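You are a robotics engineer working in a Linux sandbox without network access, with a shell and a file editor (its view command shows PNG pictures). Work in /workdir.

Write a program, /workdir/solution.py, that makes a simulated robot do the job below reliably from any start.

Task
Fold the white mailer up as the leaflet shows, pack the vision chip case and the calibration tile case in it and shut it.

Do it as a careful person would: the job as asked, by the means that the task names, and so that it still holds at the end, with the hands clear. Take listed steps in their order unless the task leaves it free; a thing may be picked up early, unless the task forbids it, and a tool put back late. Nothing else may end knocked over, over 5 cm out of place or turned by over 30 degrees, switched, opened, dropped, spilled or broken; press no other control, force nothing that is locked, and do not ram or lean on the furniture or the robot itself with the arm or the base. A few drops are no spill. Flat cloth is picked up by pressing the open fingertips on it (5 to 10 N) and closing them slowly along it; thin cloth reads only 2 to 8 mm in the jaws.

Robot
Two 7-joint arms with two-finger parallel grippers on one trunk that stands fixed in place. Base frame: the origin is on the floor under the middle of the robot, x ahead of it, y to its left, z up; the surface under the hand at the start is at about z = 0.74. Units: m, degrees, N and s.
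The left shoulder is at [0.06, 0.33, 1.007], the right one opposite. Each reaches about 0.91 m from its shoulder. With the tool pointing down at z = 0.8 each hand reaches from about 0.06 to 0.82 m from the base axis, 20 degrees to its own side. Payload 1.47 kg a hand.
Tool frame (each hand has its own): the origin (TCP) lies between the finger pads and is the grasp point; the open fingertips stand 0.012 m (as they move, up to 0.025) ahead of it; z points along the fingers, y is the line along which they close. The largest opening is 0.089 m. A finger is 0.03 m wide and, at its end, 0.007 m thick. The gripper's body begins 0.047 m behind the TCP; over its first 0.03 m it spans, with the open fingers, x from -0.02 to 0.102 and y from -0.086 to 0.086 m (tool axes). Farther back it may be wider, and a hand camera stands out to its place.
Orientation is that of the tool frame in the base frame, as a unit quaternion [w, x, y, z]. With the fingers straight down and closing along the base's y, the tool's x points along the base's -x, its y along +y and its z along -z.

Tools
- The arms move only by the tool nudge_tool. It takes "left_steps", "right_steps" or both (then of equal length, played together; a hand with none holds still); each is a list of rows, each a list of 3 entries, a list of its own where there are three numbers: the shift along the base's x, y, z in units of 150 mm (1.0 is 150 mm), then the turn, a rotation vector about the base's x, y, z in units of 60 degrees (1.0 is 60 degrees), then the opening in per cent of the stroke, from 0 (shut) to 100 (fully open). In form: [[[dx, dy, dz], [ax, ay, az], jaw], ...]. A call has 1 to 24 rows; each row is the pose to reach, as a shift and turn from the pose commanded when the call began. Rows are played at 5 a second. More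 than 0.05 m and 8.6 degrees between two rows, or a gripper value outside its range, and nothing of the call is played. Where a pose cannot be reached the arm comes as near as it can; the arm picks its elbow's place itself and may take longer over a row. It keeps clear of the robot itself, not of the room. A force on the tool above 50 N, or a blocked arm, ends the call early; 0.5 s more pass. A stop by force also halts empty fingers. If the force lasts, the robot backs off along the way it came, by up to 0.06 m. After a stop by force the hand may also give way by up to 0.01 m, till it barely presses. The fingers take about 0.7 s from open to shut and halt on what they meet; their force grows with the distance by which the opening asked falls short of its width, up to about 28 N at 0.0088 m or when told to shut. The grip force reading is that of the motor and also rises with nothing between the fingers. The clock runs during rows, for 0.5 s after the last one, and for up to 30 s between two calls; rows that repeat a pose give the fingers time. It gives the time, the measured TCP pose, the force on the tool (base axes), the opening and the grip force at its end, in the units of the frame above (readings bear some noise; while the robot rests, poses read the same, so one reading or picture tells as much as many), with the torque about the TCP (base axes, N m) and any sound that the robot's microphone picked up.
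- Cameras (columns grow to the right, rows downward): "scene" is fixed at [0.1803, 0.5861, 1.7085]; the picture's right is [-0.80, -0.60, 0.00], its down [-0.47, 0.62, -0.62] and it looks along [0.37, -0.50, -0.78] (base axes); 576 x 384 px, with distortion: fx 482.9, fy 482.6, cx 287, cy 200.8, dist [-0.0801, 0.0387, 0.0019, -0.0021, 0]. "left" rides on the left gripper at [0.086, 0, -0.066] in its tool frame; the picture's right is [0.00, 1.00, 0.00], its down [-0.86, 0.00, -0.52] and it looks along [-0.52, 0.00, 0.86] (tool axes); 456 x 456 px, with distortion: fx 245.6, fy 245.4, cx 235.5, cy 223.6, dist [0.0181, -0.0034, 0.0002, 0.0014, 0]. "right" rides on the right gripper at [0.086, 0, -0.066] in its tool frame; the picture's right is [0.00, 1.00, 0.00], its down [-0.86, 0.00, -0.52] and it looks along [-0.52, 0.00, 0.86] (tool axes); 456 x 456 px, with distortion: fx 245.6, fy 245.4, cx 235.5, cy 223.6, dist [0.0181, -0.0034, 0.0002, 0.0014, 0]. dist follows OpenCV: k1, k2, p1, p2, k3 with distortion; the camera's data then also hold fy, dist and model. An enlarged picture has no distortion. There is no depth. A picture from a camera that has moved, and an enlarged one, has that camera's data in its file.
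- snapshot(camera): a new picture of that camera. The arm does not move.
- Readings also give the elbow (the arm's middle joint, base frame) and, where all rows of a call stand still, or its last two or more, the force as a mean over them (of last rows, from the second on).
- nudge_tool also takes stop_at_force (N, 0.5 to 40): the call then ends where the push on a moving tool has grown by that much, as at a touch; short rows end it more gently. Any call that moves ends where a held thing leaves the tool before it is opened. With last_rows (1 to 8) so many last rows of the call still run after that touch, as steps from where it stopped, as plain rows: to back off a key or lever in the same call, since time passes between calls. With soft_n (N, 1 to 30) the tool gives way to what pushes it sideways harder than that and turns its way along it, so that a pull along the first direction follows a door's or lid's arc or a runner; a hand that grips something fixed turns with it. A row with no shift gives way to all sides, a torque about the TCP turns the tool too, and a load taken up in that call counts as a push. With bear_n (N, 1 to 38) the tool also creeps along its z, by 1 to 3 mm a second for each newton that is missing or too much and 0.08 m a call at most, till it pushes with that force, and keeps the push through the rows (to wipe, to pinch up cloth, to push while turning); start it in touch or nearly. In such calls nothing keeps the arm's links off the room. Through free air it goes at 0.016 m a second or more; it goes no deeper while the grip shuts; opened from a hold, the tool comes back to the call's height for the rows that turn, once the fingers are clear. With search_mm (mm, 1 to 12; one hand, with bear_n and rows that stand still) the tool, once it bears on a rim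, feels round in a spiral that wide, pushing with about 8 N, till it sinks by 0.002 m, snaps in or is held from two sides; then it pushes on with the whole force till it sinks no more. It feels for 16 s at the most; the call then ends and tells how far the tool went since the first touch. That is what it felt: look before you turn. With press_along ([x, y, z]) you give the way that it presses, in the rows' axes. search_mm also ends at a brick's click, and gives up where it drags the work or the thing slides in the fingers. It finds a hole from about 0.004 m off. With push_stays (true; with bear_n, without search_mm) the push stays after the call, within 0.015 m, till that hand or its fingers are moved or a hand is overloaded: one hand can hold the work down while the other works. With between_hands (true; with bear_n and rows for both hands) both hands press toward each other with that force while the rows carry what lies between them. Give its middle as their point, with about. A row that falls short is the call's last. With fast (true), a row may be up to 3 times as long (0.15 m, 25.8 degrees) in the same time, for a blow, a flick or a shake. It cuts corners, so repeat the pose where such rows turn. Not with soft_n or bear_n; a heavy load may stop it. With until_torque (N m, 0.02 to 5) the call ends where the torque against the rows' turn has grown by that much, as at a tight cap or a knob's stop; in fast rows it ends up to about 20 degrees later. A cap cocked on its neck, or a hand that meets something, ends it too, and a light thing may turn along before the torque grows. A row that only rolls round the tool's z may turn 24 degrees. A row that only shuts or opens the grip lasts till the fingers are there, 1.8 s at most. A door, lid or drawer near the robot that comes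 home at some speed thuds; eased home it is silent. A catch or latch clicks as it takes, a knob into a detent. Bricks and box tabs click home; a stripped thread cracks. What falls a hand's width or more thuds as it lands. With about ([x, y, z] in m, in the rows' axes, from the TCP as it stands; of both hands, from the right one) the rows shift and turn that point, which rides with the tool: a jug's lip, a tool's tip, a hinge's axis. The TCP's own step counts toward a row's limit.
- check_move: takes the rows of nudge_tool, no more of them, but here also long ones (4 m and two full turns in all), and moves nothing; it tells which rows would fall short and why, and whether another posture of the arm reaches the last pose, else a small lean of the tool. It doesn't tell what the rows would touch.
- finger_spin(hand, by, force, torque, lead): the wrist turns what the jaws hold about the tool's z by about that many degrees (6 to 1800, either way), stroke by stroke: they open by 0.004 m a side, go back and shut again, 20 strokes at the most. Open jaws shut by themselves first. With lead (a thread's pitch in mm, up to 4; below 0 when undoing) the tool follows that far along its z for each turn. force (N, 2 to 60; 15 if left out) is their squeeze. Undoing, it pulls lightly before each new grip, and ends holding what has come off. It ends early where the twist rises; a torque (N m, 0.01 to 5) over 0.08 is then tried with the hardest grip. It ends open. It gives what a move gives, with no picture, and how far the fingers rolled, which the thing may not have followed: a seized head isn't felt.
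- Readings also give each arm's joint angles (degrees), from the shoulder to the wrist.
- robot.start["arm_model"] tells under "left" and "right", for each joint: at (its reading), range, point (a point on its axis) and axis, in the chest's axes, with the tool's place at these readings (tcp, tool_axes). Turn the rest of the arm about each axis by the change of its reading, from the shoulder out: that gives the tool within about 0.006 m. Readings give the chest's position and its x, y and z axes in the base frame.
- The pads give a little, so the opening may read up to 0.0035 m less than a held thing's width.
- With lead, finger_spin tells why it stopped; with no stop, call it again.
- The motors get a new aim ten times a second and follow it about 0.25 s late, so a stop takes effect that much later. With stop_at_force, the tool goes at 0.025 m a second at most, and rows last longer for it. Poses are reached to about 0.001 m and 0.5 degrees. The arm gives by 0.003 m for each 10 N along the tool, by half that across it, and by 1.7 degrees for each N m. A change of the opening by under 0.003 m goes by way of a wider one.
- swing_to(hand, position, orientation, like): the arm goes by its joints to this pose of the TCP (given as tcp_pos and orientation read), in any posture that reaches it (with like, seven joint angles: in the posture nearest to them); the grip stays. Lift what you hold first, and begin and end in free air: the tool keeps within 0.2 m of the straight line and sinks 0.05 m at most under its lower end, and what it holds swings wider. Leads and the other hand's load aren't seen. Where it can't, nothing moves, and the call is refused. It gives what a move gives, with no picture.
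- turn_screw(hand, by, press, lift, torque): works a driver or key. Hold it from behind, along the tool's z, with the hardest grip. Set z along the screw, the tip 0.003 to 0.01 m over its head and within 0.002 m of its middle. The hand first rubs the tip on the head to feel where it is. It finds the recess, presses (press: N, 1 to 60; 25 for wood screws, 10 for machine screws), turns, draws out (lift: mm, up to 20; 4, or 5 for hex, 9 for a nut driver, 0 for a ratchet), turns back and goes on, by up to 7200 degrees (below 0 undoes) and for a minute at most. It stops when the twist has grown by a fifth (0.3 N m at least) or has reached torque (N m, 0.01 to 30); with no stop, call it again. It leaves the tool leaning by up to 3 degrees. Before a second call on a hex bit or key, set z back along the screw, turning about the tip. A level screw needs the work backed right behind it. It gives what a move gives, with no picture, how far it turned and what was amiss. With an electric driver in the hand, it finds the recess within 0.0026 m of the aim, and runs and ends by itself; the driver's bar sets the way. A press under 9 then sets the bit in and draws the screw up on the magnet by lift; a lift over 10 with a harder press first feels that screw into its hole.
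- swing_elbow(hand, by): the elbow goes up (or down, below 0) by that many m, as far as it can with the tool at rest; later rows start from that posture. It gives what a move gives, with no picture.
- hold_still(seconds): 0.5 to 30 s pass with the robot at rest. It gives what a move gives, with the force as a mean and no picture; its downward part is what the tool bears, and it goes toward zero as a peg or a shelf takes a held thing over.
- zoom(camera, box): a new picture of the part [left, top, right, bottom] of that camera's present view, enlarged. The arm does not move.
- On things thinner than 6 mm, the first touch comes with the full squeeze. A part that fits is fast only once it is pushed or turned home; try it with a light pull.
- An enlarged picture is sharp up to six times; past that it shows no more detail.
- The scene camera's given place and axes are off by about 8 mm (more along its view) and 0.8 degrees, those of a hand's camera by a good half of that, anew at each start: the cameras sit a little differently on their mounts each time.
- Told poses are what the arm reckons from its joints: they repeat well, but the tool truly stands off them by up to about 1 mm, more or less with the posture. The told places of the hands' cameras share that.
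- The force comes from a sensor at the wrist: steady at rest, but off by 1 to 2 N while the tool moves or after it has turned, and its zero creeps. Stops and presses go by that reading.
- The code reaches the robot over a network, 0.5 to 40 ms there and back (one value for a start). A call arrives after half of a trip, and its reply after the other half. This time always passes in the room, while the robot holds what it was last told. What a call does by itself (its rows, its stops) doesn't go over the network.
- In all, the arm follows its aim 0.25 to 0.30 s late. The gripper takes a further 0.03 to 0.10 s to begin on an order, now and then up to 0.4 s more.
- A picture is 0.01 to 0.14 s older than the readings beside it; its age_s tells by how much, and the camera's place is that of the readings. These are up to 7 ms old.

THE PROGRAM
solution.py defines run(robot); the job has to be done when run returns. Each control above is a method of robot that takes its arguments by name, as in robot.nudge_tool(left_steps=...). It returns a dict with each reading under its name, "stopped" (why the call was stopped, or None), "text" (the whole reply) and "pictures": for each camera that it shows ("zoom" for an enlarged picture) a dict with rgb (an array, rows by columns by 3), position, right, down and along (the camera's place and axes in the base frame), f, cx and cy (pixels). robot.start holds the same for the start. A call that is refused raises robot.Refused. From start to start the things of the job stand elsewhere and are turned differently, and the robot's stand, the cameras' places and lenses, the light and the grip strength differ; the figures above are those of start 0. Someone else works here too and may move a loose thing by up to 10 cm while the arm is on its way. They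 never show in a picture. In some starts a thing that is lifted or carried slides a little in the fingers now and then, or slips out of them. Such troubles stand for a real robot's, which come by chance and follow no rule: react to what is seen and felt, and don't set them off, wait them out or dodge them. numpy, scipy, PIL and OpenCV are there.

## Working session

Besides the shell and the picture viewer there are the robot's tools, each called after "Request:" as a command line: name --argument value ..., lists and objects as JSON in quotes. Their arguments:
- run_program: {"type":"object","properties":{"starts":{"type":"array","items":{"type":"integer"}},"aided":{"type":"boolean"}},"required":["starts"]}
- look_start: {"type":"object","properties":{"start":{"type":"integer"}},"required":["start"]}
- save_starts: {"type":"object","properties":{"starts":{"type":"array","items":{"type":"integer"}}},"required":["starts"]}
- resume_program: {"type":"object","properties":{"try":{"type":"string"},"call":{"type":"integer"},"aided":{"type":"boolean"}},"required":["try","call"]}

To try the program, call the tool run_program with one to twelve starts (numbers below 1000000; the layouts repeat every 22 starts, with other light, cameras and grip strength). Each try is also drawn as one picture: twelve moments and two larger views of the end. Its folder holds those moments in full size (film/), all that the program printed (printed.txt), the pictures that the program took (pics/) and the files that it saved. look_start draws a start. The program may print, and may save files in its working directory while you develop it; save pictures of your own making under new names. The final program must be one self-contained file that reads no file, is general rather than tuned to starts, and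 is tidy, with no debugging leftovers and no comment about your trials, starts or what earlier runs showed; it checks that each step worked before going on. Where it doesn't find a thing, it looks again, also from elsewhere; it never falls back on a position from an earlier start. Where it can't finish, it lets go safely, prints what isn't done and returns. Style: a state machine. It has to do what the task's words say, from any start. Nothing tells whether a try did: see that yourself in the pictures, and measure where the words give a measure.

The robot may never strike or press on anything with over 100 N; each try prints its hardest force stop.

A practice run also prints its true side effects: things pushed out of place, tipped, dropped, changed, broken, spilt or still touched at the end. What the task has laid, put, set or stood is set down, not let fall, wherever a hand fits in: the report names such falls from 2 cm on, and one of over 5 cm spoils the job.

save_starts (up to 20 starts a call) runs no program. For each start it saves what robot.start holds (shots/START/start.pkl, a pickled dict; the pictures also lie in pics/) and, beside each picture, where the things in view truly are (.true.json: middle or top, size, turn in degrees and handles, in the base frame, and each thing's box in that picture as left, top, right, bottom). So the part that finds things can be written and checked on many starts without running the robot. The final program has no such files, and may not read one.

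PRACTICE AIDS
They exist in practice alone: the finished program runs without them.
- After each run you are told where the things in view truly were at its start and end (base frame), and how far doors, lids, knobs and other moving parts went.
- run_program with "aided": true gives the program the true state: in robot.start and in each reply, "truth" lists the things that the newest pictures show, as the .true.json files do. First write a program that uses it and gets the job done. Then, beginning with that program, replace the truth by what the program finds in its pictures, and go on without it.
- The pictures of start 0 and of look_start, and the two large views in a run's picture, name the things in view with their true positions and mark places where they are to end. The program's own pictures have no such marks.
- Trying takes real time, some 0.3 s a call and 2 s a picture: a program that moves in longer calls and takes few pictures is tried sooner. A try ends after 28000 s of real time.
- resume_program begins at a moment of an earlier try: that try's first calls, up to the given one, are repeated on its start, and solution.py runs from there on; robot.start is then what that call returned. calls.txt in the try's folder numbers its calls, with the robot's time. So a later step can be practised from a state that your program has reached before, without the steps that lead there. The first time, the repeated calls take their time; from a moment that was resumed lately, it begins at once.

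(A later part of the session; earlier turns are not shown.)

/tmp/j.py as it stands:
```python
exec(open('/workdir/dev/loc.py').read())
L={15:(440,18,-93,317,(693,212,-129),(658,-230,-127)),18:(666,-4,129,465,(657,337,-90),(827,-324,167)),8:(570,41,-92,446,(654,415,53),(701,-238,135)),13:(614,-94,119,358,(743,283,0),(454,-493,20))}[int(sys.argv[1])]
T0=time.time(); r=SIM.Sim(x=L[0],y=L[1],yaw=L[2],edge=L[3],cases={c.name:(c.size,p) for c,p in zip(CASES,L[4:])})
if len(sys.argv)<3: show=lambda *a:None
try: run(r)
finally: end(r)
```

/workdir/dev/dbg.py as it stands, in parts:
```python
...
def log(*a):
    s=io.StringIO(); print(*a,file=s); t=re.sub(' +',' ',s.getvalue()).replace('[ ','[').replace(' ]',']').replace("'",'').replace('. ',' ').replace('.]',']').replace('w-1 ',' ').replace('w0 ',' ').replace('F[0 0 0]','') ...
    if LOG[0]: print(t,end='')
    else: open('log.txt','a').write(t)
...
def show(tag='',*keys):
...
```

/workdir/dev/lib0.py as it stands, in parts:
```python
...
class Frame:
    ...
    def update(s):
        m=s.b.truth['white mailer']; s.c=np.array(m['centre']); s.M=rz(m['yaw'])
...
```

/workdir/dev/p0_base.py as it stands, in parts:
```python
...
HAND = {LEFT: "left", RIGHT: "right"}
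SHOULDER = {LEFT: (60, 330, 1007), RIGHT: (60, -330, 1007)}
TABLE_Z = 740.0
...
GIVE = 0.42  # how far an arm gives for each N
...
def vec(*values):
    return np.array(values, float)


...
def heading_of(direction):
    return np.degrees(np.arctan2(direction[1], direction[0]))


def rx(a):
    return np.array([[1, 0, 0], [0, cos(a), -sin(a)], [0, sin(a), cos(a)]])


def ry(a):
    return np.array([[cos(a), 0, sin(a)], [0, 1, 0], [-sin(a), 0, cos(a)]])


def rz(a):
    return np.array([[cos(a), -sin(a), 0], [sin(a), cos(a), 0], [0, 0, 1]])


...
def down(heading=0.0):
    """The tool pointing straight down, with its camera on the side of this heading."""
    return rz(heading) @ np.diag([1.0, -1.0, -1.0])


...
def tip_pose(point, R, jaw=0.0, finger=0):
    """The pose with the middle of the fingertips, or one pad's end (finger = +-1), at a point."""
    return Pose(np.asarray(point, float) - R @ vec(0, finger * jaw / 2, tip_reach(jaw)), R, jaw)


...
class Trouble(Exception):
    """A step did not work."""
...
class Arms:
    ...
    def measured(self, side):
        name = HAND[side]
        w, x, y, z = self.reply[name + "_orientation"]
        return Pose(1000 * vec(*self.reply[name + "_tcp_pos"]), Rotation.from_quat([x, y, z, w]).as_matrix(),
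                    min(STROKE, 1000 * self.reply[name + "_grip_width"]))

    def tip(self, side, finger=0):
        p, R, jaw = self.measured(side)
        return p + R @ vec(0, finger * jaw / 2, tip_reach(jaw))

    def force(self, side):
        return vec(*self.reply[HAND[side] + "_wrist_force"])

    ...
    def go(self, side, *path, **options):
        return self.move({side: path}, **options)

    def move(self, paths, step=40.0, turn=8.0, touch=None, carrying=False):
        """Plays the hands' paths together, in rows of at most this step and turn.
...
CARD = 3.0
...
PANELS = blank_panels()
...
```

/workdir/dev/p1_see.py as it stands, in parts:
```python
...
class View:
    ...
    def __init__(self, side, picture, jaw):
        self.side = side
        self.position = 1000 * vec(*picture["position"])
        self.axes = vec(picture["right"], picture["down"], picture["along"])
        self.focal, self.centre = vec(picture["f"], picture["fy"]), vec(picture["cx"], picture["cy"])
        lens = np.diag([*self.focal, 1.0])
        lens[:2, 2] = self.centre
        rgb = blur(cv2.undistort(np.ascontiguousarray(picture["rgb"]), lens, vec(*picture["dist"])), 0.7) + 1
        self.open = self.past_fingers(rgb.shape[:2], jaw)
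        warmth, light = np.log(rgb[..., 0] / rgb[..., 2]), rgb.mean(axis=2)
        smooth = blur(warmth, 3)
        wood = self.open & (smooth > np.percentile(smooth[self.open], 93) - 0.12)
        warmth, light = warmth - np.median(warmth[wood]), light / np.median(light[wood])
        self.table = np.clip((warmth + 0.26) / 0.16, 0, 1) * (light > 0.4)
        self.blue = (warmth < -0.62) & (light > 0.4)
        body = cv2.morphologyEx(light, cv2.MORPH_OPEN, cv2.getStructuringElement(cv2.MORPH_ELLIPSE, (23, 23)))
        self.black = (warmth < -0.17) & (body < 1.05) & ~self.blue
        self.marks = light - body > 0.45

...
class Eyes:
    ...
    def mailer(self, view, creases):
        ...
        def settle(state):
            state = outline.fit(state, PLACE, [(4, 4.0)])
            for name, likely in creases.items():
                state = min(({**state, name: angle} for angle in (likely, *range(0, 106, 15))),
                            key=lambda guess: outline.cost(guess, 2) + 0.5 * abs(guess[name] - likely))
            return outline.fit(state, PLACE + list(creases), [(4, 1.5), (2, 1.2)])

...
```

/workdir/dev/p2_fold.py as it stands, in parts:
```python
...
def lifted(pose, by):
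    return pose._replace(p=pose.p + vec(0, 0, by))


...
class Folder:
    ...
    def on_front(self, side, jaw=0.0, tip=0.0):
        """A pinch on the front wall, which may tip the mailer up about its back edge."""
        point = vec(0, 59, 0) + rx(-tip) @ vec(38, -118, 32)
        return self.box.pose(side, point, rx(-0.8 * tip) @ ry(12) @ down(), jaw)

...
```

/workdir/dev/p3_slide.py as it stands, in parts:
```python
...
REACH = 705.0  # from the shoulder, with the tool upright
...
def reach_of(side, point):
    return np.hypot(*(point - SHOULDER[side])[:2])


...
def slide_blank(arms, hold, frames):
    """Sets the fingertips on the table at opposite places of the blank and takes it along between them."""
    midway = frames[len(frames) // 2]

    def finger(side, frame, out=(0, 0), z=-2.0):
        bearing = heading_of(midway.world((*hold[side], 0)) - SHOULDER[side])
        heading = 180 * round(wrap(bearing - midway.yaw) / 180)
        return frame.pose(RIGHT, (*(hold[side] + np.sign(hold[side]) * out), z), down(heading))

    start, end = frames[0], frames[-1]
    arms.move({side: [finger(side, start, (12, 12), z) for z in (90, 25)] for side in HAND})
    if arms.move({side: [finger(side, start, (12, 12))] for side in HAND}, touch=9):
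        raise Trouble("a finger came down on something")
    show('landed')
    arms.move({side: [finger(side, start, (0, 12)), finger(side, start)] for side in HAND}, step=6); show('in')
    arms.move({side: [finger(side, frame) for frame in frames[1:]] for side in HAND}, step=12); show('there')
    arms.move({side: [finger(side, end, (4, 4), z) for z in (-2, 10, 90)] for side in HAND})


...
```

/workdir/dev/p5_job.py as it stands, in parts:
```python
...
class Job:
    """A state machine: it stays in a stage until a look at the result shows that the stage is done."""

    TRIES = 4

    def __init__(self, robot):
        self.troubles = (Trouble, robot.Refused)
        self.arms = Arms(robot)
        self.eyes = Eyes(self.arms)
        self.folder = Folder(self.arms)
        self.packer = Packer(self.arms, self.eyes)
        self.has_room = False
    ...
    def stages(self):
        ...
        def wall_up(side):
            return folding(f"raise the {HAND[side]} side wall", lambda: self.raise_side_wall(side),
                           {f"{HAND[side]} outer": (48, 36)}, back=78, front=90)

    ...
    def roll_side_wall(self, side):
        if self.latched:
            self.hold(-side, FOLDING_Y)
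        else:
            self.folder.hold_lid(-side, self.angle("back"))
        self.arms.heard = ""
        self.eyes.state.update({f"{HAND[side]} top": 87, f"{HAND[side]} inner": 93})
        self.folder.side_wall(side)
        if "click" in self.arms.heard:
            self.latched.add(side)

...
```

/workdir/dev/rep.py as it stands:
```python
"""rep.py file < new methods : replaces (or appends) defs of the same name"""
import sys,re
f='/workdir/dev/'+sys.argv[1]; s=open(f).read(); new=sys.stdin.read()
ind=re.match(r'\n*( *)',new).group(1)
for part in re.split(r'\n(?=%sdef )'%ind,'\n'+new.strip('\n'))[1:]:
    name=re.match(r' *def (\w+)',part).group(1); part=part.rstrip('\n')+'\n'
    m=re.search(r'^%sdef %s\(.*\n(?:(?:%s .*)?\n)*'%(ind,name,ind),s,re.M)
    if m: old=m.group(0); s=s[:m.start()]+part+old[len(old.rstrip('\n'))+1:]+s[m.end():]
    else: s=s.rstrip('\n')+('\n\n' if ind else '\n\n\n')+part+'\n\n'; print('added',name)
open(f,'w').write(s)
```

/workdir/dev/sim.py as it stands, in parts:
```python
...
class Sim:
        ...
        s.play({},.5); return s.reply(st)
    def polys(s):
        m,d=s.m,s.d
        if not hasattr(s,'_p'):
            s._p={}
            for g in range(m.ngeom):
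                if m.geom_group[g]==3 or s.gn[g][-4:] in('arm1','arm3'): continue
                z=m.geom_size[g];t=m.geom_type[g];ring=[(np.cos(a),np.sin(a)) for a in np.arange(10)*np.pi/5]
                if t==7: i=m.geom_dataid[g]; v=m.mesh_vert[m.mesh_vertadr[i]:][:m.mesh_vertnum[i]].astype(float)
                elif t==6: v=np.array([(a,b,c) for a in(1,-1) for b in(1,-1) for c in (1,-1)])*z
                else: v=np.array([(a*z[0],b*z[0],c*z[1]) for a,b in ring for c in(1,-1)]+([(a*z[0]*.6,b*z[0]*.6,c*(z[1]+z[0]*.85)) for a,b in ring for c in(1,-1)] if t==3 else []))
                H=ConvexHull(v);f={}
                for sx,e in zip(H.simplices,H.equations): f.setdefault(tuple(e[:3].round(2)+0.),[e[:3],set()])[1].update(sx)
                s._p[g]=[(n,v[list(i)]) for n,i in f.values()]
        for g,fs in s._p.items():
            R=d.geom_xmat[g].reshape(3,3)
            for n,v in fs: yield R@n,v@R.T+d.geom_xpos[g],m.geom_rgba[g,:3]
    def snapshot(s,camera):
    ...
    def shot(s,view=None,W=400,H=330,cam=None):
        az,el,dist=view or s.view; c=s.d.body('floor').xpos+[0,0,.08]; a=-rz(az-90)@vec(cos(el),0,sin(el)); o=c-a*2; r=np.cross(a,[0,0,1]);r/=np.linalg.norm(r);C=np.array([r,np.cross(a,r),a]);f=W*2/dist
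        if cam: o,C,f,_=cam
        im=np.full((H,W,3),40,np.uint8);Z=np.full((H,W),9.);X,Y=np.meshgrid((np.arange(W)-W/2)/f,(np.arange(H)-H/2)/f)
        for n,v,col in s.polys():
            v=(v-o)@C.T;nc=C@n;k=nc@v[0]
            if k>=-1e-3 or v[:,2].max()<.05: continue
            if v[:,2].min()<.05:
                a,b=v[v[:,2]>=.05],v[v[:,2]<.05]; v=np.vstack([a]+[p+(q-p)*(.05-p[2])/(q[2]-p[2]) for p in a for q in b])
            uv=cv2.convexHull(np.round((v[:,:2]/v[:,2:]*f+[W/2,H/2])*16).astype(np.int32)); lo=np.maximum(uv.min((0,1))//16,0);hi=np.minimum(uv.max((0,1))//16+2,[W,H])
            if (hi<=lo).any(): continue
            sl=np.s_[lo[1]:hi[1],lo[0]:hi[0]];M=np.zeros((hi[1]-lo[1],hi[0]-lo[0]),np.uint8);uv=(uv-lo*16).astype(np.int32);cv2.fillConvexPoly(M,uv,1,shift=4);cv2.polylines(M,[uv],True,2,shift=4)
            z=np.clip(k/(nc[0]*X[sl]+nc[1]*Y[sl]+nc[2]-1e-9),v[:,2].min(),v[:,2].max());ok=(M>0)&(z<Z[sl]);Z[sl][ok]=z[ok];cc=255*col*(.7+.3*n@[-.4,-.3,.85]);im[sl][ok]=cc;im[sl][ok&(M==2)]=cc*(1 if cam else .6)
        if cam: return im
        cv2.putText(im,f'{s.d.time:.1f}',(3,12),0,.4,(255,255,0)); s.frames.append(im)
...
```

View /workdir/view/a.png

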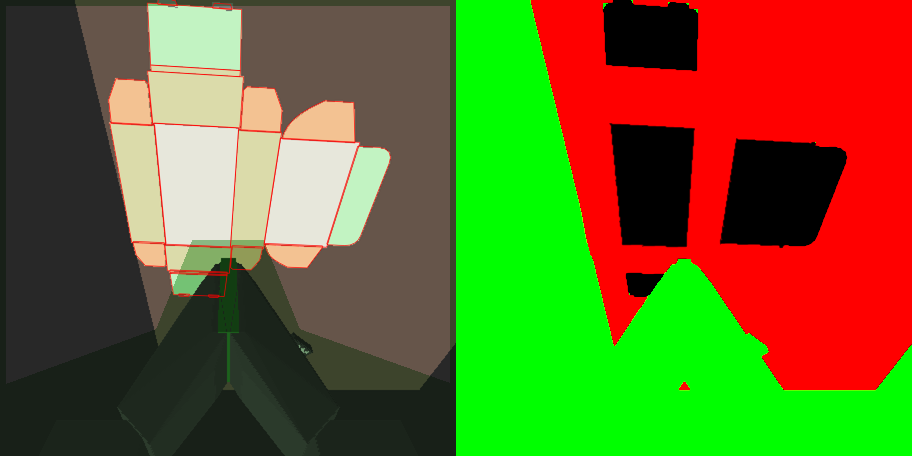

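```bash
cd /workdir && python3 - <<'E'
s=open('dev/sim.py').read()
s=s.replace("def polys(s):","def polys(s,cam=None):").replace("            for n,v in fs: yield R@n,v@R.T+d.geom_xpos[g],m.geom_rgba[g,:3]","            if cam and s.own[g]==(cam[3]=='right'): continue\n            for n,v in fs: yield R@n,v@R.T+d.geom_xpos[g],np.ones(3)*.8 if cam and (s.gn[g] in PANELS or 'tab-' in s.gn[g] or 'tab0' in s.gn[g]) else m.geom_rgba[g,:3]").replace("in s.polys():","in s.polys(cam):")
open('dev/sim.py','w').write(s)
E
export OMP_NUM_THREADS=1 OPENBLAS_NUM_THREADS=1; timeout 550 python3 -u /tmp/j.py 15 > /tmp/15.log 2>&1 & timeout 550 python3 -u /tmp/j.py 18 > /tmp/18.log 2>&1; wait; cut -c1-200 /tmp/15.log | grep -v ^Trouble| head -70; cut -c1-200 /tmp/18.log | grep -v ^Trouble| head -30
```

```text
== find the mailer
 look1 44.3 [440 17.9 -93] err [0 -0.1 -0] edge=317
== move the cases out of the way
 case2 blue mis0.01 [692.8 211.4 51.8] err [-0.2 -0.6 0.8]
 case3 blue mis0.01 [692.9 211.3 50.9] err [-0.1 -0.7 -0.1]
 case4 black mis0.01 [657.6 -229.7 52.7] err [-0.4 0.3 -0.3]
 case5 black mis0.01 [658.6 -229.1 52.9] err [0.6 0.9 -0.1]
== raise the back wall
TROUBLE a finger came down on something
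 look6 114.2 [439.9 17.9 -93] err [-0.1 -0.1 0] mis0.000 back=-0/0
== raise the back wall
 look7 138.8 [394 21.2 -87.8] err [-0 -0.1 -0] mis0.001
 ! 158.4 [force over 50 N]
TROUBLE a move was force over 50 N
 ! 158.9 [force over 50 N]
TROUBLE a move was force over 50 N
 ! 159.5 [force over 50 N]
TROUBLE a move was force over 50 N
== raise the back wall
 ! 177.8 [force over 50 N]
TROUBLE a move was force over 50 N
 look8 196.6 [178 -101.1 -88.4] err [14181.6 -166.1 -140.2] mis1.000 back=72/-0
 look9 202.8 [178 110.8 -91.9] err [16997.7 34.2 -77.9] mis1.000 back=72/-0
 look10 209.0 [178 -101.1 -88.4] err [19901.7 -168.7 -125.1] mis1.000 back=72/-0
TROUBLE the mailer is not to be seen
== raise the back wall
 j left [27 -32 20 172 -18 18 44] None
 ! 229.7 [force over 50 N]
TROUBLE a move was force over 50 N
 ! 230.3 [force over 50 N]
TROUBLE a move was force over 50 N
 ! 230.8 [force over 50 N]
TROUBLE a move was force over 50 N
Not done: raise the back wall; raise the front wall; fold the left ears in; fold the right ears in; raise the right side wall; roll the right inner wall in; raise the left side wall; roll the left inn
hits {(right link1, table): (180.0, 8.1)} real 51
{left: (([-56., -34., -43., 81., -101., 18., -134]), ([68., 49., 42., 172., 4., 83., 131])), right: (([-57., -30., -55., 93., -22., 21., -150]), ([82., 51., 55., 160., 75., 83., 120]))}
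== find the mailer
 look1 43.9 [665.9 -3.9 129] err [-0.1 0.1 0] edge=465
== move the cases out of the way
 case2 blue mis0.01 [657 337.4 89.9] err [0 0.4 -0.1]
 case3 blue mis0.01 [656.7 336.5 89.9] err [-0.3 -0.5 -0.1]
 case4 black mis0.01 [826.8 -323.5 166.8] err [-0.2 0.5 -0.2]
 j right [-12 32 12 103 -22 10 -74] None
 j right [-9 54 11 81 -26 12 -72] None
 j right [-13 57 15 79 -39 12 -63] None
 j right [-129 -38 128 110 73 22 -141] None
 j right [-135 -64 124 90 92 32 -143] None
 j right [-151 -69 125 62 54 72 -20] None
 j right [-151 -71 125 62 55 71 -21] None
 j right [-151 -72 124 62 56 71 -21] None
 case5 black mis0.01 [742.1 -316.2 0.1] err [0.6 -0.8 -0.1]
 j right [-150 -71 123 62 56 72 -21] None
== raise the back wall
TROUBLE a finger came down on something
 look6 141.2 [665.9 -3.8 129] err [-0.1 0.2 0] mis0.000 back=0/0
== raise the back wall
 look7 163.9 [640.5 63.8 171.9] err [-0.2 0.3 0] mis0.000
 look8 187.0 [571.4 76.8 -150.7] err [-0.3 0.2 0] mis0.000
 look9 193.2 [571.4 76.8 -150.7] err [-0.3 0.2 -0] mis0.000
 look10 217.5 [527.6 -20 -101.7] err [-0 0.1 -0] mis0.001
 look11 242.1 [540.7 19 -91.4] err [-0 0 0] mis0.000
 look12 288.8 [542 20 -89.5] err [0.3 0 0] mis0.000 back=76/76
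== raise the front wall
 j right [-59 -35 104 152 -29 -6 -5] None
 j right [-59 -35 104 152 -29 -6 -5] None
 j right [-59 -35 104 152 -29 -6 -5] None
```

```bash
cd /workdir && python3 - <<'E'
s=open('dev/p3_slide.py').read()
s=s.replace('''    if arms.move({side: [finger(side, start, (12, 12))] for side in HAND}, touch=9):
''','''    arms.move({side: [finger(side, start, (12, 12))] for side in HAND}, touch=12)
    if max(arms.tip(side)[2] for side in HAND) > TABLE_Z + CARD / 2:
''')
open('dev/p3_slide.py','w').write(s)
E
python3 dev/rep.py p3_slide.py <<'E'
def draw_near(arms, side, point):
    """Lays the fingertips of the outstretched hand on a thing and draws it toward the robot."""
    too_far = max(0.0, reach_of(side, point) - REACH)
    R = rz(heading_of(point - SHOULDER[side])) @ ry(-min(3 + too_far / 4.2, 45)) @ down(side * 90)
    pose = tip_pose(point + (0, 0, 2), R)
    arms.go(side, pose._replace(p=pose.p + (-60, 0, 100)), lifted(pose, 15))
    if not arms.go(side, lifted(pose, -6), touch=2, step=3):
        raise Trouble("there was nothing under the fingers")
    pressing = lifted(arms.measured(side), -2)._replace(jaw=0); show('on')
    drawn = pressing._replace(p=pressing.p - (max(too_far + 40, 70), 0, 0))
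    arms.go(side, pressing, drawn, step=8); show('drawn')
    arms.go(side, lifted(drawn, 30), drawn._replace(p=drawn.p + (-30, 0, 120)))
E
export OMP_NUM_THREADS=1 OPENBLAS_NUM_THREADS=1; cut -c1-200 /tmp/18.log | grep -v "^Trouble\|^ j"| tail -n +18 | head -60;  timeout 60 python3 -u /tmp/j.py 15 1 2>&1 | cut -c1-200 | sed -n '/back wall/,$p' | head -24
```

```text
== raise the front wall
 look13 337.0 [545.4 19.4 -86.8] err [-0.1 0 -0] mis0.001 back=73/73 front=105/94
 look14 353.2 [554.1 20 -90.2] err [0.2 0.1 0] mis0.000 back=74/74 front=90/90
== fold the left ears in
 look15 390.3 [554 20.2 -90.1] err [0.2 0.1 -0] mis0.000 back=74/73 front=89/90 lfe=86/82 lbe=86/86
== fold the right ears in
 look16 427.7 [553.5 20.2 -89.9] err [-0 -0 0.1] mis0.000 back=73/73 front=90/90 rfe=86/82 rbe=86/86
== raise the right side wall
 look17 456.4 [553.8 20.3 -89.9] err [0.1 0.2 0] mis0.000 back=73/73 front=89/90 ro=49/48
== roll the right inner wall in
 ! 490.1 [heard: a click]
 look18 513.1 [555.9 19.7 -91] err [0.6 -0.1 0.1] mis0.001 back=91/90 ro=90/90
== raise the left side wall
 look19 541.8 [551.9 20.4 -90.3] err [-1.9 0.3 -0.2] mis0.001 back=83/84 front=105/90 lo=50/48
== roll the left inner wall in
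 ! 571.6 [heard: a click]
 look20 589.4 [551.3 19.6 -90.1] err [-2.7 -0.2 -0] mis0.001 back=83/84 lo=89/89
== pack the vision chip case
 case21 blue mis0.01 [622.9 375 89.7] err [-0.3 -0.6 0]
 look22 626.2 [552 19.7 -90.1] err [-2.1 -0.1 0] mis0.001 back=83/84
 case23 blue mis0.00 [557.6 54.1 179.2] err [0.7 0.6 -0.5]
== pack the calibration tile case
 case24 black mis0.01 [622.1 -351.7 179.6] err [0.3 -0.8 -0.1]
 look25 663.0 [551.5 19.7 -90.1] err [-2.7 -0.1 0] mis0.001 back=83/84
 case26 black mis0.26
== pack the calibration tile case
TROUBLE the calibration tile case is not to be seen
 look27 689.5 [551.9 19.7 -90.1] err [-2.3 -0.1 0] mis0.001 back=83/84
 case28 black mis0.26
== pack the calibration tile case
TROUBLE the calibration tile case is not to be seen
 look29 714.2 [551.3 19.7 -90.1] err [-2.9 -0.1 -0] mis0.001 back=83/84
 case30 black mis0.24
== pack the calibration tile case
TROUBLE the calibration tile case is not to be seen
 look31 738.9 [551.8 19.7 -90.1] err [-2.4 -0.1 0] mis0.001 back=83/84
 case32 black mis0.29
Not done: pack the calibration tile case; fold the tuck flap; fold the left lid wing; fold the right lid wing; shut the lid.
hits {(left palm, tuck): (268.3, 7.3), (left palm, left wing): (467.8, 9.7), (right box, left palm): (562.3, 21.3)} real 122
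{left: (([-56., -15., -12., 68., -116., 17., -164]), ([37., 64., 47., 146., 96., 88., 131])), right: (([-151., -72., -55., 47., -102., -14., -156]), ([82., 78., 143., 158., 110., 96., 115]))}
== raise the back wall
landed 95.0 l[-181 82 0] F[-0.9 -4.6 10.4] r[180 -78 0] F[8.4 -13.4 35.1] @440,18,-93 
 ! 95.6 [force over 50 N]
Trouble: a move was force over 50 N
TROUBLE a move was force over 50 N
 look6 114.8 [440.7 18.3 -92.7] err [-0.2 -0.1 0.1] mis0.000 back=-0/0
== raise the back wall
landed 125.5 l[-181 81 0] F[-0.5 -2.4 5.6] r[181 -79 0] F[4.2 -6.3 16.8] @441,18,-93 
 ! 126.7 [force over 50 N]
Trouble: a move was force over 50 N
TROUBLE a move was force over 50 N
 look7 145.8 [443.5 21.7 -91.5] err [-0 -0.2 0] mis0.000 back=-0/0
== raise the back wall
landed 156.5 l[-181 81 0] F[-0.5 -2.5 5.7] r[181 -79 0] F[3.8 -6 15.7] @444,22,-92 
 ! 157.7 [force over 50 N]
Trouble: a move was force over 50 N
TROUBLE a move was force over 50 N
 look8 176.9 [447 25 -89.8] err [-0.1 -0.3 -0] mis0.001 back=0/0
== raise the back wall
landed 187.5 l[-180 81 0] F[-0.6 -2.5 5.8] r[181 -79 0] F[3.3 -5.7 14.5] @447,25,-90 
in 188.8 l[-169 77 0] F[-5.6 3.5 1.5] r[169 -75 0] F[6.3 -15.2 26.8] @447,27,-88 
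there 191.5 l[-169 77 0] F[-8.4 5.1 1.8] r[169 -75 0] F[9.1 1.1 11.9] @395,22,-88 
 look9 201.4 [394 21 -87.9] err [0 -0.3 0] mis0.001
seesaw 213.7 l[-29 -95 -4] F[-2.5 -2.2 7.1] r[85 261 40]w48 F[0.1 -0.2 0.3] @391,21,-88 tilt13 back=-4 front=-8 lid=-3
```

```bash
cd /workdir && sed -n '/side_wall(-1)/,$p' runs/024_start8/log.txt | cut -c1-130 | tail -22; timeout 100 python3 -u /tmp/j.py 15 1 2>&1 | cut -c1-200 | sed -n '/seesaw/,$p' | head -8
```

```text
seesaw 213.7 l[-29 -95 -4] F[-2.5 -2.2 7.1] r[85 261 40]w48 F[0.1 -0.2 0.3] @391,21,-88 tilt13 back=-4 front=-8 lid=-3
under 215.0 l[-29 -95 -4] F[-1.7 -1.9 6.3] r[56 261 40]w48 F[0.1 -0.1 0.2] @391,21,-88 tilt13 
 ! 221.1 [force over 50 N]
Trouble: a move was force over 50 N
TROUBLE a move was force over 50 N
 ! 221.6 [force over 50 N]
Trouble: a move was force over 50 N
TROUBLE a move was force over 50 N
```

```bash
cd /workdir && grep -l "side_wall(-1)" runs/02*/log.txt; sed -n '/== f.side_wall(-1)/,$p' runs/023_start8/log.txt | cut -c1-110 | head -18; grep -h "^hold " runs/01[0-9]*/log.txt | cut -c1-100 | head -12
```

```text
runs/020_start8/log.txt
runs/023_start8/log.txt
== f.side_wall(-1)
90 234.2 l[-123 -8 104] F[-0.6 -0.2 -0.7] r[37 -60 31]w3 F[2.1 -0.5 8.8] @544,11,-91 li=4 lt=4
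flat 236.6 l[-49 -8 63] F[-0.2 0.1 1.7] r[37 -60 31]w3 F[2 -0.3 7.9] @544,11,-91 li=13 lo=90 lt=81
open 238.9 l[-91 -7 46]w80 F[0.7 0.6 1.7] r[37 -59 31]w3 F[2.9 -1.3 9] @543,11,-91 li=24 lo=87 lt=86 ri=101 rt
112 240.2 l[-82 -8 45]w59 F[-0.2 -0.2 0.9] r[37 -59 31]w3 F[2.2 -1 9.1] @543,11,-91 li=27
122 241.6 l[-82 -8 40]w55 F[1.8 0.2 0.6] r[37 -59 31]w3 F[2.6 -1.1 8.7] @543,11,-91 li=33 lt=89
131 242.3 l[-86 -7 34]w52 F[0.7 -0.8 0.9] r[37 -59 31]w3 F[2.1 -1.1 8.8] @543,11,-91 li=43
141 243.6 l[-88 -7 30]w47 F[1.3 -0.2 0.7] r[38 -59 31]w3 F[1.8 -0.3 7.1] @543,12,-91 li=51
151 244.9 l[-92 -7 26]w42 F[1.4 -0.8 0.3] r[38 -59 31]w3 F[1.8 -1.2 8.6] @543,12,-91 li=60 lo=89 lt=90
161 246.2 l[-95 -8 23]w35 F[1.6 -0.3 -0.3] r[37 -59 31]w3 F[1.5 -0.4 7.2] @543,12,-91 li=67
170 247.6 l[-98 -7 24]w28 F[2.4 -0.3 2] r[37 -60 31]w3 F[1.1 -1.1 8.4] @543,12,-91 li=79 lt=86
180 248.9 l[-99 -7 24]w21 F[2.4 -0.7 3] r[37 -60 31]w3 F[-0.3 -0.4 7.8] @543,13,-91 li=99 lo=90 lt=72
squeeze 249.6 l[-102 -6 24]w14 F[0 -0.8 3.5] r[37 -59 30]w3 F[0.5 -0.6 7.5] @543,12,-91 li=108
upright 251.2 l[-100 -6 23]w10 F[-0.9 0.6 2.8] r[37 -59 30]w3 F[0.7 -0.1 7] @543,12,-91 
down 251.9 l[-100 -6 23]w10 F[-0.9 -0.9 9.7] r[37 -59 30]w3 F[0.3 0.5 5.3] @543,12,-91 
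open 253.1 l[-99 -7 23]w24 F[0.1 -0.1 -0.5] r[37 -59 30]w3 F[0.4 -0.1 7.3] @543,12,-91 li=104 lt=75
rest 257.8 l[-214 -9 129] F[0.2 1.2 1.6] r[37 -60 30]w3 F[2.5 -2.9 10] @543,12,-91 
all 260.4 l[-215 -7 129] F[0.3 1 1.5] r[215 -11 130] F[1 -1 -0.2] @541,11,-91 back=83? front=90? lbe=90 lfe=90
hold t16.6 l[-20.2 -21.5 9.] F[-1.2 1.2 17.9] r[45. -107.2 51.1] F[1.5 -0.6 -0.1] [0.56, 0.041, 0.74
hold t16.4 l[-29.5 41.4 9.3] F[-3. -6.6 20.1] r[192.2 -0.5 7.3] F[-0.1 -0. -0.1] [0.571, 0.041, 0.74
hold t25.6 l[-30. 20. 9.3] F[-0.7 -4.5 25.7] r[59.9 19.9 2.8] F[0.4 -0.3 2.7] [0.559, 0.043, 0.741] 
hold 39.2 l[-7 -34 6] F[-2 1.2 28.4] r[61 257 35]w80 F[1.9 -0.9 0.2] @518,50,-89 
hold 40.2 l[-9 -36 6] F[-3.1 -1.6 29.4] r[58 259 41]w51 F[1.9 -0.6 -0.3] @517,46,-92 tilt2 back=3 li
hold 40.2 l[-9 -31 6] F[-2.7 -2.8 35.5] r[58 259 40]w51 F[1.8 -0.8 -0.4] @517,46,-92 back=6 lid=4
hold 39.7 l[-9 -31 6] F[-2.4 -2.3 33.3] r[59 259 39]w48 F[1.9 -0.7 -0.4] @517,46,-92 back=6 lid=4
hold 69.9 l[-36 15 8] F[-0.3 -1.7 28.6] r[65 -113 41]w34 F[1.7 -0.4 -0.2] @515,46,-92 back=75
hold 101.7 l[-35 -0 9] F[0.1 -1.6 23.6] r[202 -11 130] F[1.3 -0.8 0.4] @479,24,-90 back=72 front=81
hold 133.3 l[-200 -10 130] F[0.4 1.1 1.6] r[37 0 9] F[1.8 -3 22.5] @479,24,-90 back=68 front=76 rbe=
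```

```bash
cd /workdir && python3 dev/rep.py p2_fold.py <<'E'
    def press(self, side, pose, force=24.0):
        """Lowers a hand from just above something until it presses straight down on it with this force."""
        arms = self.arms
        arms.go(side, lifted(pose, 4))
        free, felt, aim = arms.force(side), np.zeros(3), pose.p
        for _ in range(14):
            step = (felt - vec(0, 0, force)) * GIVE * 0.7
            aim = aim + np.clip(step, -3, 3)
            arms.go(side, pose._replace(p=aim))
            felt = arms.force(side) - free; log('   press', aim - pose.p, felt)
            if felt[2] > 0.8 * force and np.hypot(*felt[:2]) < 0.2 * force:
                return
            if felt[2] < 2 and pose.p[2] - aim[2] > 12:
                break
        if felt[2] < 0.6 * force:
            raise Trouble("the pressing hand got no hold")
E
python3 - <<'E'
s=open('dev/p2_fold.py').read()
s=s.replace("rx(-0.8 * tip) @ ry(12) @ down()","rx(-0.8 * tip) @ ry(17) @ down()")
open('dev/p2_fold.py','w').write(s)
s=open('dev/p3_slide.py').read()
s=s.replace("z=-2.0):","z=-1.4):").replace("for z in (-2, 10, 90)","for z in (-1, 10, 90)")
open('dev/p3_slide.py','w').write(s)
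s=open('dev/p1_see.py').read()
s=s.replace('''        body = cv2.morphologyEx(light, cv2.MORPH_OPEN, cv2.getStructuringElement(cv2.MORPH_ELLIPSE, (23, 23)))''','''        speck = 2 * round(1500 / (self.position[2] - TABLE_Z + 40)) + 1  # pixels; wider than the tile's white squares
        body = cv2.morphologyEx(light, cv2.MORPH_OPEN, cv2.getStructuringElement(cv2.MORPH_ELLIPSE, (speck, speck)))''')
s=s.replace("(likely, *range(0, 106, 15))","(likely, *range(0, likely, 15))")
open('dev/p1_see.py','w').write(s)
s=open('dev/p5_job.py').read()
s=s.replace('''self.eyes.state.update({f"{HAND[side]} top": 87,''','''self.eyes.state.update({"front": 90, f"{HAND[side]} top": 87,''').replace('''(48, 36)}, back=78, front=90)''','''(48, 36)}, back=78)''')
open('dev/p5_job.py','w').write(s)
E
cat > all.sh <<'E'
#!/bin/bash
/workdir/mk.sh p0_base.py p1_see.py p2_fold.py p3_slide.py p4_pack.py p5_job.py dbg.py "$@"
E
chmod +x all.sh; sed -i 's/TRIES = 4/TRIES = 2/' dev/p5_job.py; ./all.sh
```

```text
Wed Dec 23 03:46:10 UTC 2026
```

Request:
run_program --starts '[15,18]' --aided true

```text
start 15: the program ran to its end; ended at 632 s after 306 calls; force stops 1, the hardest at 50 N; side effects: none; picture: runs/033_start15/film.png
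truly, at the start (base frame, m): white mailer middle [0.44, 0.018, 0.741], turned -93.0 degrees; vision chip case middle [0.693, 0.212, 0.749], turned -129.0 degrees; white mailer inside top [0.444, 0.017, 0.743], turned -93.0 degrees; calibration tile case middle [0.658, -0.23, 0.749], turned -127.0 degrees; white mailer right inner wall middle [0.429, -0.183, 0.741], turned to 0.0 degrees (shut 90.0, open 0.0); white mailer right wall top middle [0.431, -0.15, 0.741], turned to 0.0 degrees (shut 90.0, open 0.0); white mailer right outer wall middle [0.433, -0.116, 0.741], turned to -0.0 degrees (shut 90.0, open 0.0); white mailer right front ear middle [0.345, -0.103, 0.741], turned to -0.0 degrees (shut 90.0, open 0.0); white mailer right back ear middle [0.521, -0.113, 0.741], turned to 0.0 degrees (shut 90.0, open 0.0); white mailer right lid wing middle [0.612, -0.106, 0.741], turned to 0.0 degrees (shut 90.0, open 0.0); white mailer front wall middle [0.351, 0.023, 0.741], turned to 0.0 degrees (shut 90.0, open 0.0); white mailer back wall middle [0.53, 0.013, 0.741], turned to -0.0 degrees (shut 90.0, open 0.0); white mailer lid middle [0.617, 0.008, 0.741], turned to -0.0 degrees (shut 90.0, open 0.0); white mailer tuck flap middle [0.702, 0.003, 0.741], turned to -0.0 degrees (shut 90.0, open 0.0); white mailer left outer wall middle [0.448, 0.152, 0.741], turned to -0.0 degrees (shut 90.0, open 0.0); white mailer left front ear middle [0.359, 0.148, 0.741], turned to -0.0 degrees (shut 90.0, open 0.0)
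truly, at the end (base frame, m): white mailer middle [0.491, 0.021, 0.741], turned -90.0 degrees; vision chip case middle [0.493, 0.058, 0.752], turned -179.0 degrees; white mailer inside top [0.495, 0.021, 0.743], turned -90.0 degrees; calibration tile case middle [0.493, -0.013, 0.752], turned 1.0 degrees; white mailer left lid wing middle [0.554, 0.136, 0.861], turned to 0.2 degrees (shut 90.0, open 0.0); white mailer right lid wing middle [0.554, -0.093, 0.861], turned to 0.0 degrees (shut 90.0, open 0.0); white mailer tuck flap middle [0.557, 0.021, 0.944], turned to 0.2 degrees (shut 90.0, open 0.0); white mailer left wall top middle [0.491, 0.121, 0.802], turned to 92.8 degrees (shut 90.0, open 0.0); white mailer left outer wall middle [0.491, 0.125, 0.772], turned to 89.5 degrees (shut 90.0, open 0.0); white mailer right wall top middle [0.492, -0.079, 0.802], turned to 93.6 degrees (shut 90.0, open 0.0); white mailer left inner wall middle [0.491, 0.117, 0.772], turned to 86.5 degrees (shut 90.0, open 0.0); white mailer lid middle [0.554, 0.021, 0.86], turned to -0.7 degrees (shut 90.0, open 0.0); white mailer right outer wall middle [0.492, -0.083, 0.772], turned to 89.6 degrees (shut 90.0, open 0.0); white mailer right inner wall middle [0.492, -0.075, 0.772], turned to 85.7 degrees (shut 90.0, open 0.0); white mailer back wall middle [0.551, 0.021, 0.772], turned to 88.5 degrees (shut 90.0, open 0.0); white mailer front wall middle [0.432, 0.021, 0.772], turned to 89.4 degrees (shut 90.0, open 0.0)
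truly, parts that move: white mailer right inner wall turns from 90 (shut) to 0 (open) degrees: 0 at the start, 0 to 107.7 on the way, 85.7 at the end; white mailer right wall top turns from 90 (shut) to 0 (open) degrees: 0 at the start, 0 to 99.3 on the way, 93.6 at the end; white mailer right outer wall turns from 90 (shut) to 0 (open) degrees: -0 at the start, -0 to 90.5 on the way, 89.6 at the end; white mailer right front ear turns from 90 (shut) to 0 (open) degrees: -0 at the start, -22.9 to 161.7 on the way, 89.5 at the end; white mailer right back ear turns from 90 (shut) to 0 (open) degrees: 0 at the start, 0 to 144.3 on the way, 89.5 at the end; white mailer right lid wing turns from 90 (shut) to 0 (open) degrees: 0 at the start, 0 to 0 on the way, 0 at the end; white mailer front wall turns from 90 (shut) to 0 (open) degrees: 0 at the start, -8.1 to 144.6 on the way, 89.4 at the end; white mailer back wall turns from 90 (shut) to 0 (open) degrees: -0 at the start, -4.4 to 133.3 on the way, 88.5 at the end
Trouble: a move was stopped in row 1 (right hand): the force on the tool passed its limit at 50 N (the readings are from after the stop); the commanded pose is now the measured one
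Trouble: the calibration tile case is not to be seen
Not done: pack the calibration tile case; fold the tuck flap; fold the left lid wing; fold the right lid wing; shut the lid.

start 18: the program ran to its end; ended at 393 s after 176 calls; force stops 0; side effects: none; picture: runs/033_start18/film.png
truly, at the start (base frame, m): white mailer middle [0.666, -0.004, 0.741], turned 129.0 degrees; vision chip case middle [0.657, 0.337, 0.749], turned -90.0 degrees; white mailer inside top [0.663, -0.007, 0.743], turned 129.0 degrees; calibration tile case middle [0.827, -0.324, 0.749], turned 167.0 degrees; white mailer right inner wall middle [0.54, 0.152, 0.741], turned to 0.0 degrees (shut 90.0, open 0.0); white mailer right wall top middle [0.561, 0.126, 0.741], turned to 0.0 degrees (shut 90.0, open 0.0); white mailer right back ear middle [0.518, 0.038, 0.741], turned to 0.0 degrees (shut 90.0, open 0.0); white mailer right outer wall middle [0.582, 0.1, 0.741], turned to -0.0 degrees (shut 90.0, open 0.0); white mailer right lid wing middle [0.455, -0.027, 0.741], turned to 0.0 degrees (shut 90.0, open 0.0); white mailer right front ear middle [0.655, 0.149, 0.741], turned to -0.0 degrees (shut 90.0, open 0.0); white mailer back wall middle [0.596, -0.061, 0.741], turned to -0.0 degrees (shut 90.0, open 0.0)
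truly, at the end (base frame, m): white mailer middle [0.555, 0.017, 0.741], turned -90.0 degrees; vision chip case middle [0.621, 0.377, 0.749], turned -90.0 degrees; white mailer inside top [0.559, 0.017, 0.743], turned -90.0 degrees; calibration tile case middle [0.621, -0.349, 0.749], turned 166.0 degrees; white mailer left lid wing middle [0.665, 0.132, 0.85], turned to 0.0 degrees (shut 90.0, open 0.0); white mailer left inner wall middle [0.555, 0.218, 0.742], turned to -0.0 degrees (shut 90.0, open 0.0); white mailer right lid wing middle [0.665, -0.098, 0.85], turned to 0.0 degrees (shut 90.0, open 0.0); white mailer right inner wall middle [0.555, -0.184, 0.742], turned to -0.0 degrees (shut 90.0, open 0.0); white mailer left wall top middle [0.555, 0.185, 0.742], turned to -0.0 degrees (shut 90.0, open 0.0); white mailer left front ear middle [0.52, 0.115, 0.772], turned to 93.3 degrees (shut 90.0, open 0.0); white mailer right front ear middle [0.489, -0.108, 0.77], turned to -12.2 degrees (shut 90.0, open 0.0); white mailer left back ear middle [0.603, 0.12, 0.779], turned to 83.2 degrees (shut 90.0, open 0.0); white mailer right wall top middle [0.555, -0.151, 0.742], turned to 0.0 degrees (shut 90.0, open 0.0); white mailer left outer wall middle [0.555, 0.151, 0.742], turned to 0.1 degrees (shut 90.0, open 0.0); white mailer tuck flap middle [0.7, 0.017, 0.925], turned to 0.3 degrees (shut 90.0, open 0.0); white mailer right back ear middle [0.626, -0.109, 0.768], turned to 0.1 degrees (shut 90.0, open 0.0)
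truly, parts that move: white mailer right inner wall turns from 90 (shut) to 0 (open) degrees: 0 at the start, 0 to 0 on the way, -0 at the end; white mailer right wall top turns from 90 (shut) to 0 (open) degrees: 0 at the start, 0 to 0.1 on the way, 0 at the end; white mailer right back ear turns from 90 (shut) to 0 (open) degrees: 0 at the start, 0 to 0.2 on the way, 0.1 at the end; white mailer right outer wall turns from 90 (shut) to 0 (open) degrees: -0 at the start, -0 to 0.1 on the way, 0.1 at the end; white mailer right lid wing turns from 90 (shut) to 0 (open) degrees: 0 at the start, 0 to 0 on the way, 0 at the end; white mailer right front ear turns from 90 (shut) to 0 (open) degrees: -0 at the start, -27.9 to -0 on the way, -12.2 at the end; white mailer back wall turns from 90 (shut) to 0 (open) degrees: -0 at the start, -3.5 to 132.1 on the way, 64.7 at the end; white mailer tuck flap turns from 90 (shut) to 0 (open) degrees: -0 at the start, -0 to 0.7 on the way, 0.3 at the end
Trouble: there was nothing under the fingers
Not done: fold the left ears in; fold the right ears in; raise the right side wall; roll the right inner wall in; raise the left side wall; roll the left inner wall in; pack the vision chip case; pack the calibration tile case; fold the tuck flap; fold the left lid wing; fold the right lid wing; shut the lid.
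```

```bash
cd /workdir; for d in runs/033*; do echo $d; grep -E "^(==| look| case|TROUBLE| !)" $d/log.txt | cut -c1-150; done
```

```text
runs/033_start15
== find the mailer
 look1 46.5 [440.6 16.2 -93] err [0.6 -1.8 0] edge=317
== move the cases out of the way
 case2 blue mis0.02 [692.6 211.3 52.3] err [-0.4 -0.7 1.3]
 case3 blue mis0.04 [695 214.8 51.3] err [2 2.8 0.3]
 case4 black mis0.05 [659.4 -231.9 54.2] err [1.4 -1.9 1.2]
 case5 black mis0.10 [657.3 -233.7 52.9] err [-0.7 -3.7 -0.1]
== raise the back wall
 ! 108.8 [stopped in row 1 (right hand): the force on the tool passed its limit at 50 N (the readings are from after the stop); the commanded pose is 
TROUBLE a move was stopped in row 1 (right hand): the force on the tool passed its limit at 50 N (the readings are from after the stop); the commanded
 look6 130.4 [439 17.7 -93.1] err [-1 -0.3 -0.1] mis0.001 back=1/-0
== raise the back wall
 look7 156.9 [393.9 20.3 -89.8] err [-1.1 -0.7 0.2] mis0.000
 look8 205.1 [393 20.7 -89.6] err [-1 -0.3 0.4] mis0.000 back=76/74
== raise the front wall
 look9 248.6 [399.3 19.5 -86.3] err [-1.7 -0.5 0.7] mis0.001 back=73/72 front=90/85
 look10 267.8 [488.4 20.9 -89.9] err [-1.6 -0.1 0.1] mis0.001 back=72/70 front=90/86
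== fold the left ears in
 look11 309.5 [488.3 20.5 -89.7] err [-1.7 0.5 0.3] mis0.003 back=69/68 front=90/86 lfe=86/91 lbe=92/83
== fold the right ears in
 look12 349.8 [487.9 20.5 -89.8] err [-1.1 0.5 0.2] mis0.002 back=70/69 front=90/86 rfe=86/92 rbe=89/82
== raise the right side wall
 look13 381.3 [488.4 19.1 -90.2] err [-1.6 0.1 -0.2] mis0.002 back=68/67 ro=47/46
== roll the right inner wall in
 ! 413.5 [stopped in row 1 (right hand): the held thing left the tool; the commanded pose is now the measured one]
 ! 423.1 [heard: click, click]
 look14 440.7 [487.9 15.4 -90.5] err [-0.1 0.4 0.5] mis0.004 back=91/89 ro=90/90
== raise the left side wall
 look15 471.5 [490.3 20.7 -89.4] err [0.3 -0.3 0.6] mis0.007 back=90/89 lo=47/46
== roll the left inner wall in
 ! 508.5 [heard: click, click]
 look16 522.7 [493.6 21.3 -89.5] err [3.6 0.3 0.5] mis0.007 back=91/88 lo=90/90
== pack the vision chip case
 case17 blue mis0.03 [518 374.7 51.3] err [2 1.7 0.3]
 look18 560.3 [493.8 21.2 -89.7] err [2.8 0.2 0.3] mis0.007 back=90/88
 case19 blue mis0.03 [491.6 55.9 0.2] err [-1.4 0.9 0.2]
== pack the calibration tile case
 case20 black mis0.08 [517.3 -335.1 52.4] err [-0.7 -4.1 -0.6]
 look21 597.9 [494.5 21.2 -89.7] err [3.5 0.2 0.3] mis0.010 back=90/88
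 case22 black mis1.00
== pack the calibration tile case
TROUBLE the calibration tile case is not to be seen
 look23 628.3 [494.2 21.3 -89.7] err [3.2 0.3 0.3] mis0.008 back=90/88
 case24 black mis1.00
runs/033_start18
== find the mailer
 look1 47.8 [665.8 -2.9 128.7] err [-0.2 1.1 -0.3] edge=466
== move the cases out of the way
 case2 blue mis0.02 [656.7 338.5 90.1] err [-0.3 1.5 0.1]
 case3 blue mis0.09 [656.9 333.9 89.6] err [-0.1 -3.1 -0.4]
 case4 black mis0.07 [826.3 -321.1 167.6] err [-0.7 2.9 0.6]
TROUBLE there was nothing under the fingers
== move the cases out of the way
 case5 blue mis0.02 [621 378.3 90.5] err [0 1.3 0.5]
 case6 black mis0.06 [740.9 -305.8 165.5] err [-0.1 3.2 0.5]
 case7 black mis0.12 [739.9 -310.1 166.1] err [-1.1 -1.1 1.1]
== raise the back wall
 look8 139.6 [640.7 70.6 175.3] err [-0.3 1.6 0.3] mis0.004
 look9 163.4 [549.9 66.1 -137.2] err [-0.1 1.1 -0.2] mis0.003
 look10 189.7 [541 21.5 -89.5] err [1 1.5 -0.5] mis0.002
 look11 242.1 [537.8 23.3 -89.1] err [0.8 1.3 -0.1] mis0.005 back=75/74
== raise the front wall
 look12 286.2 [543.2 22.2 -85.7] err [0.2 1.2 0.3] mis0.004 back=70/70 front=92/86
 look13 303.8 [555.2 19.5 -90.1] err [0.2 1.5 -0.1] mis0.004 back=69/68 front=93/87
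== fold the left ears in
 look14 344.6 [555.8 19.8 -90.6] err [0.8 1.8 -0.6] mis0.004 back=67/66 front=93/87 lfe=5/92 lbe=92/80
== fold the left ears in
 look15 386.8 [555.7 18.9 -90.3] err [0.7 1.9 -0.3] mis0.004 back=65/65 front=93/87 lfe=4/93 lbe=95/83
```

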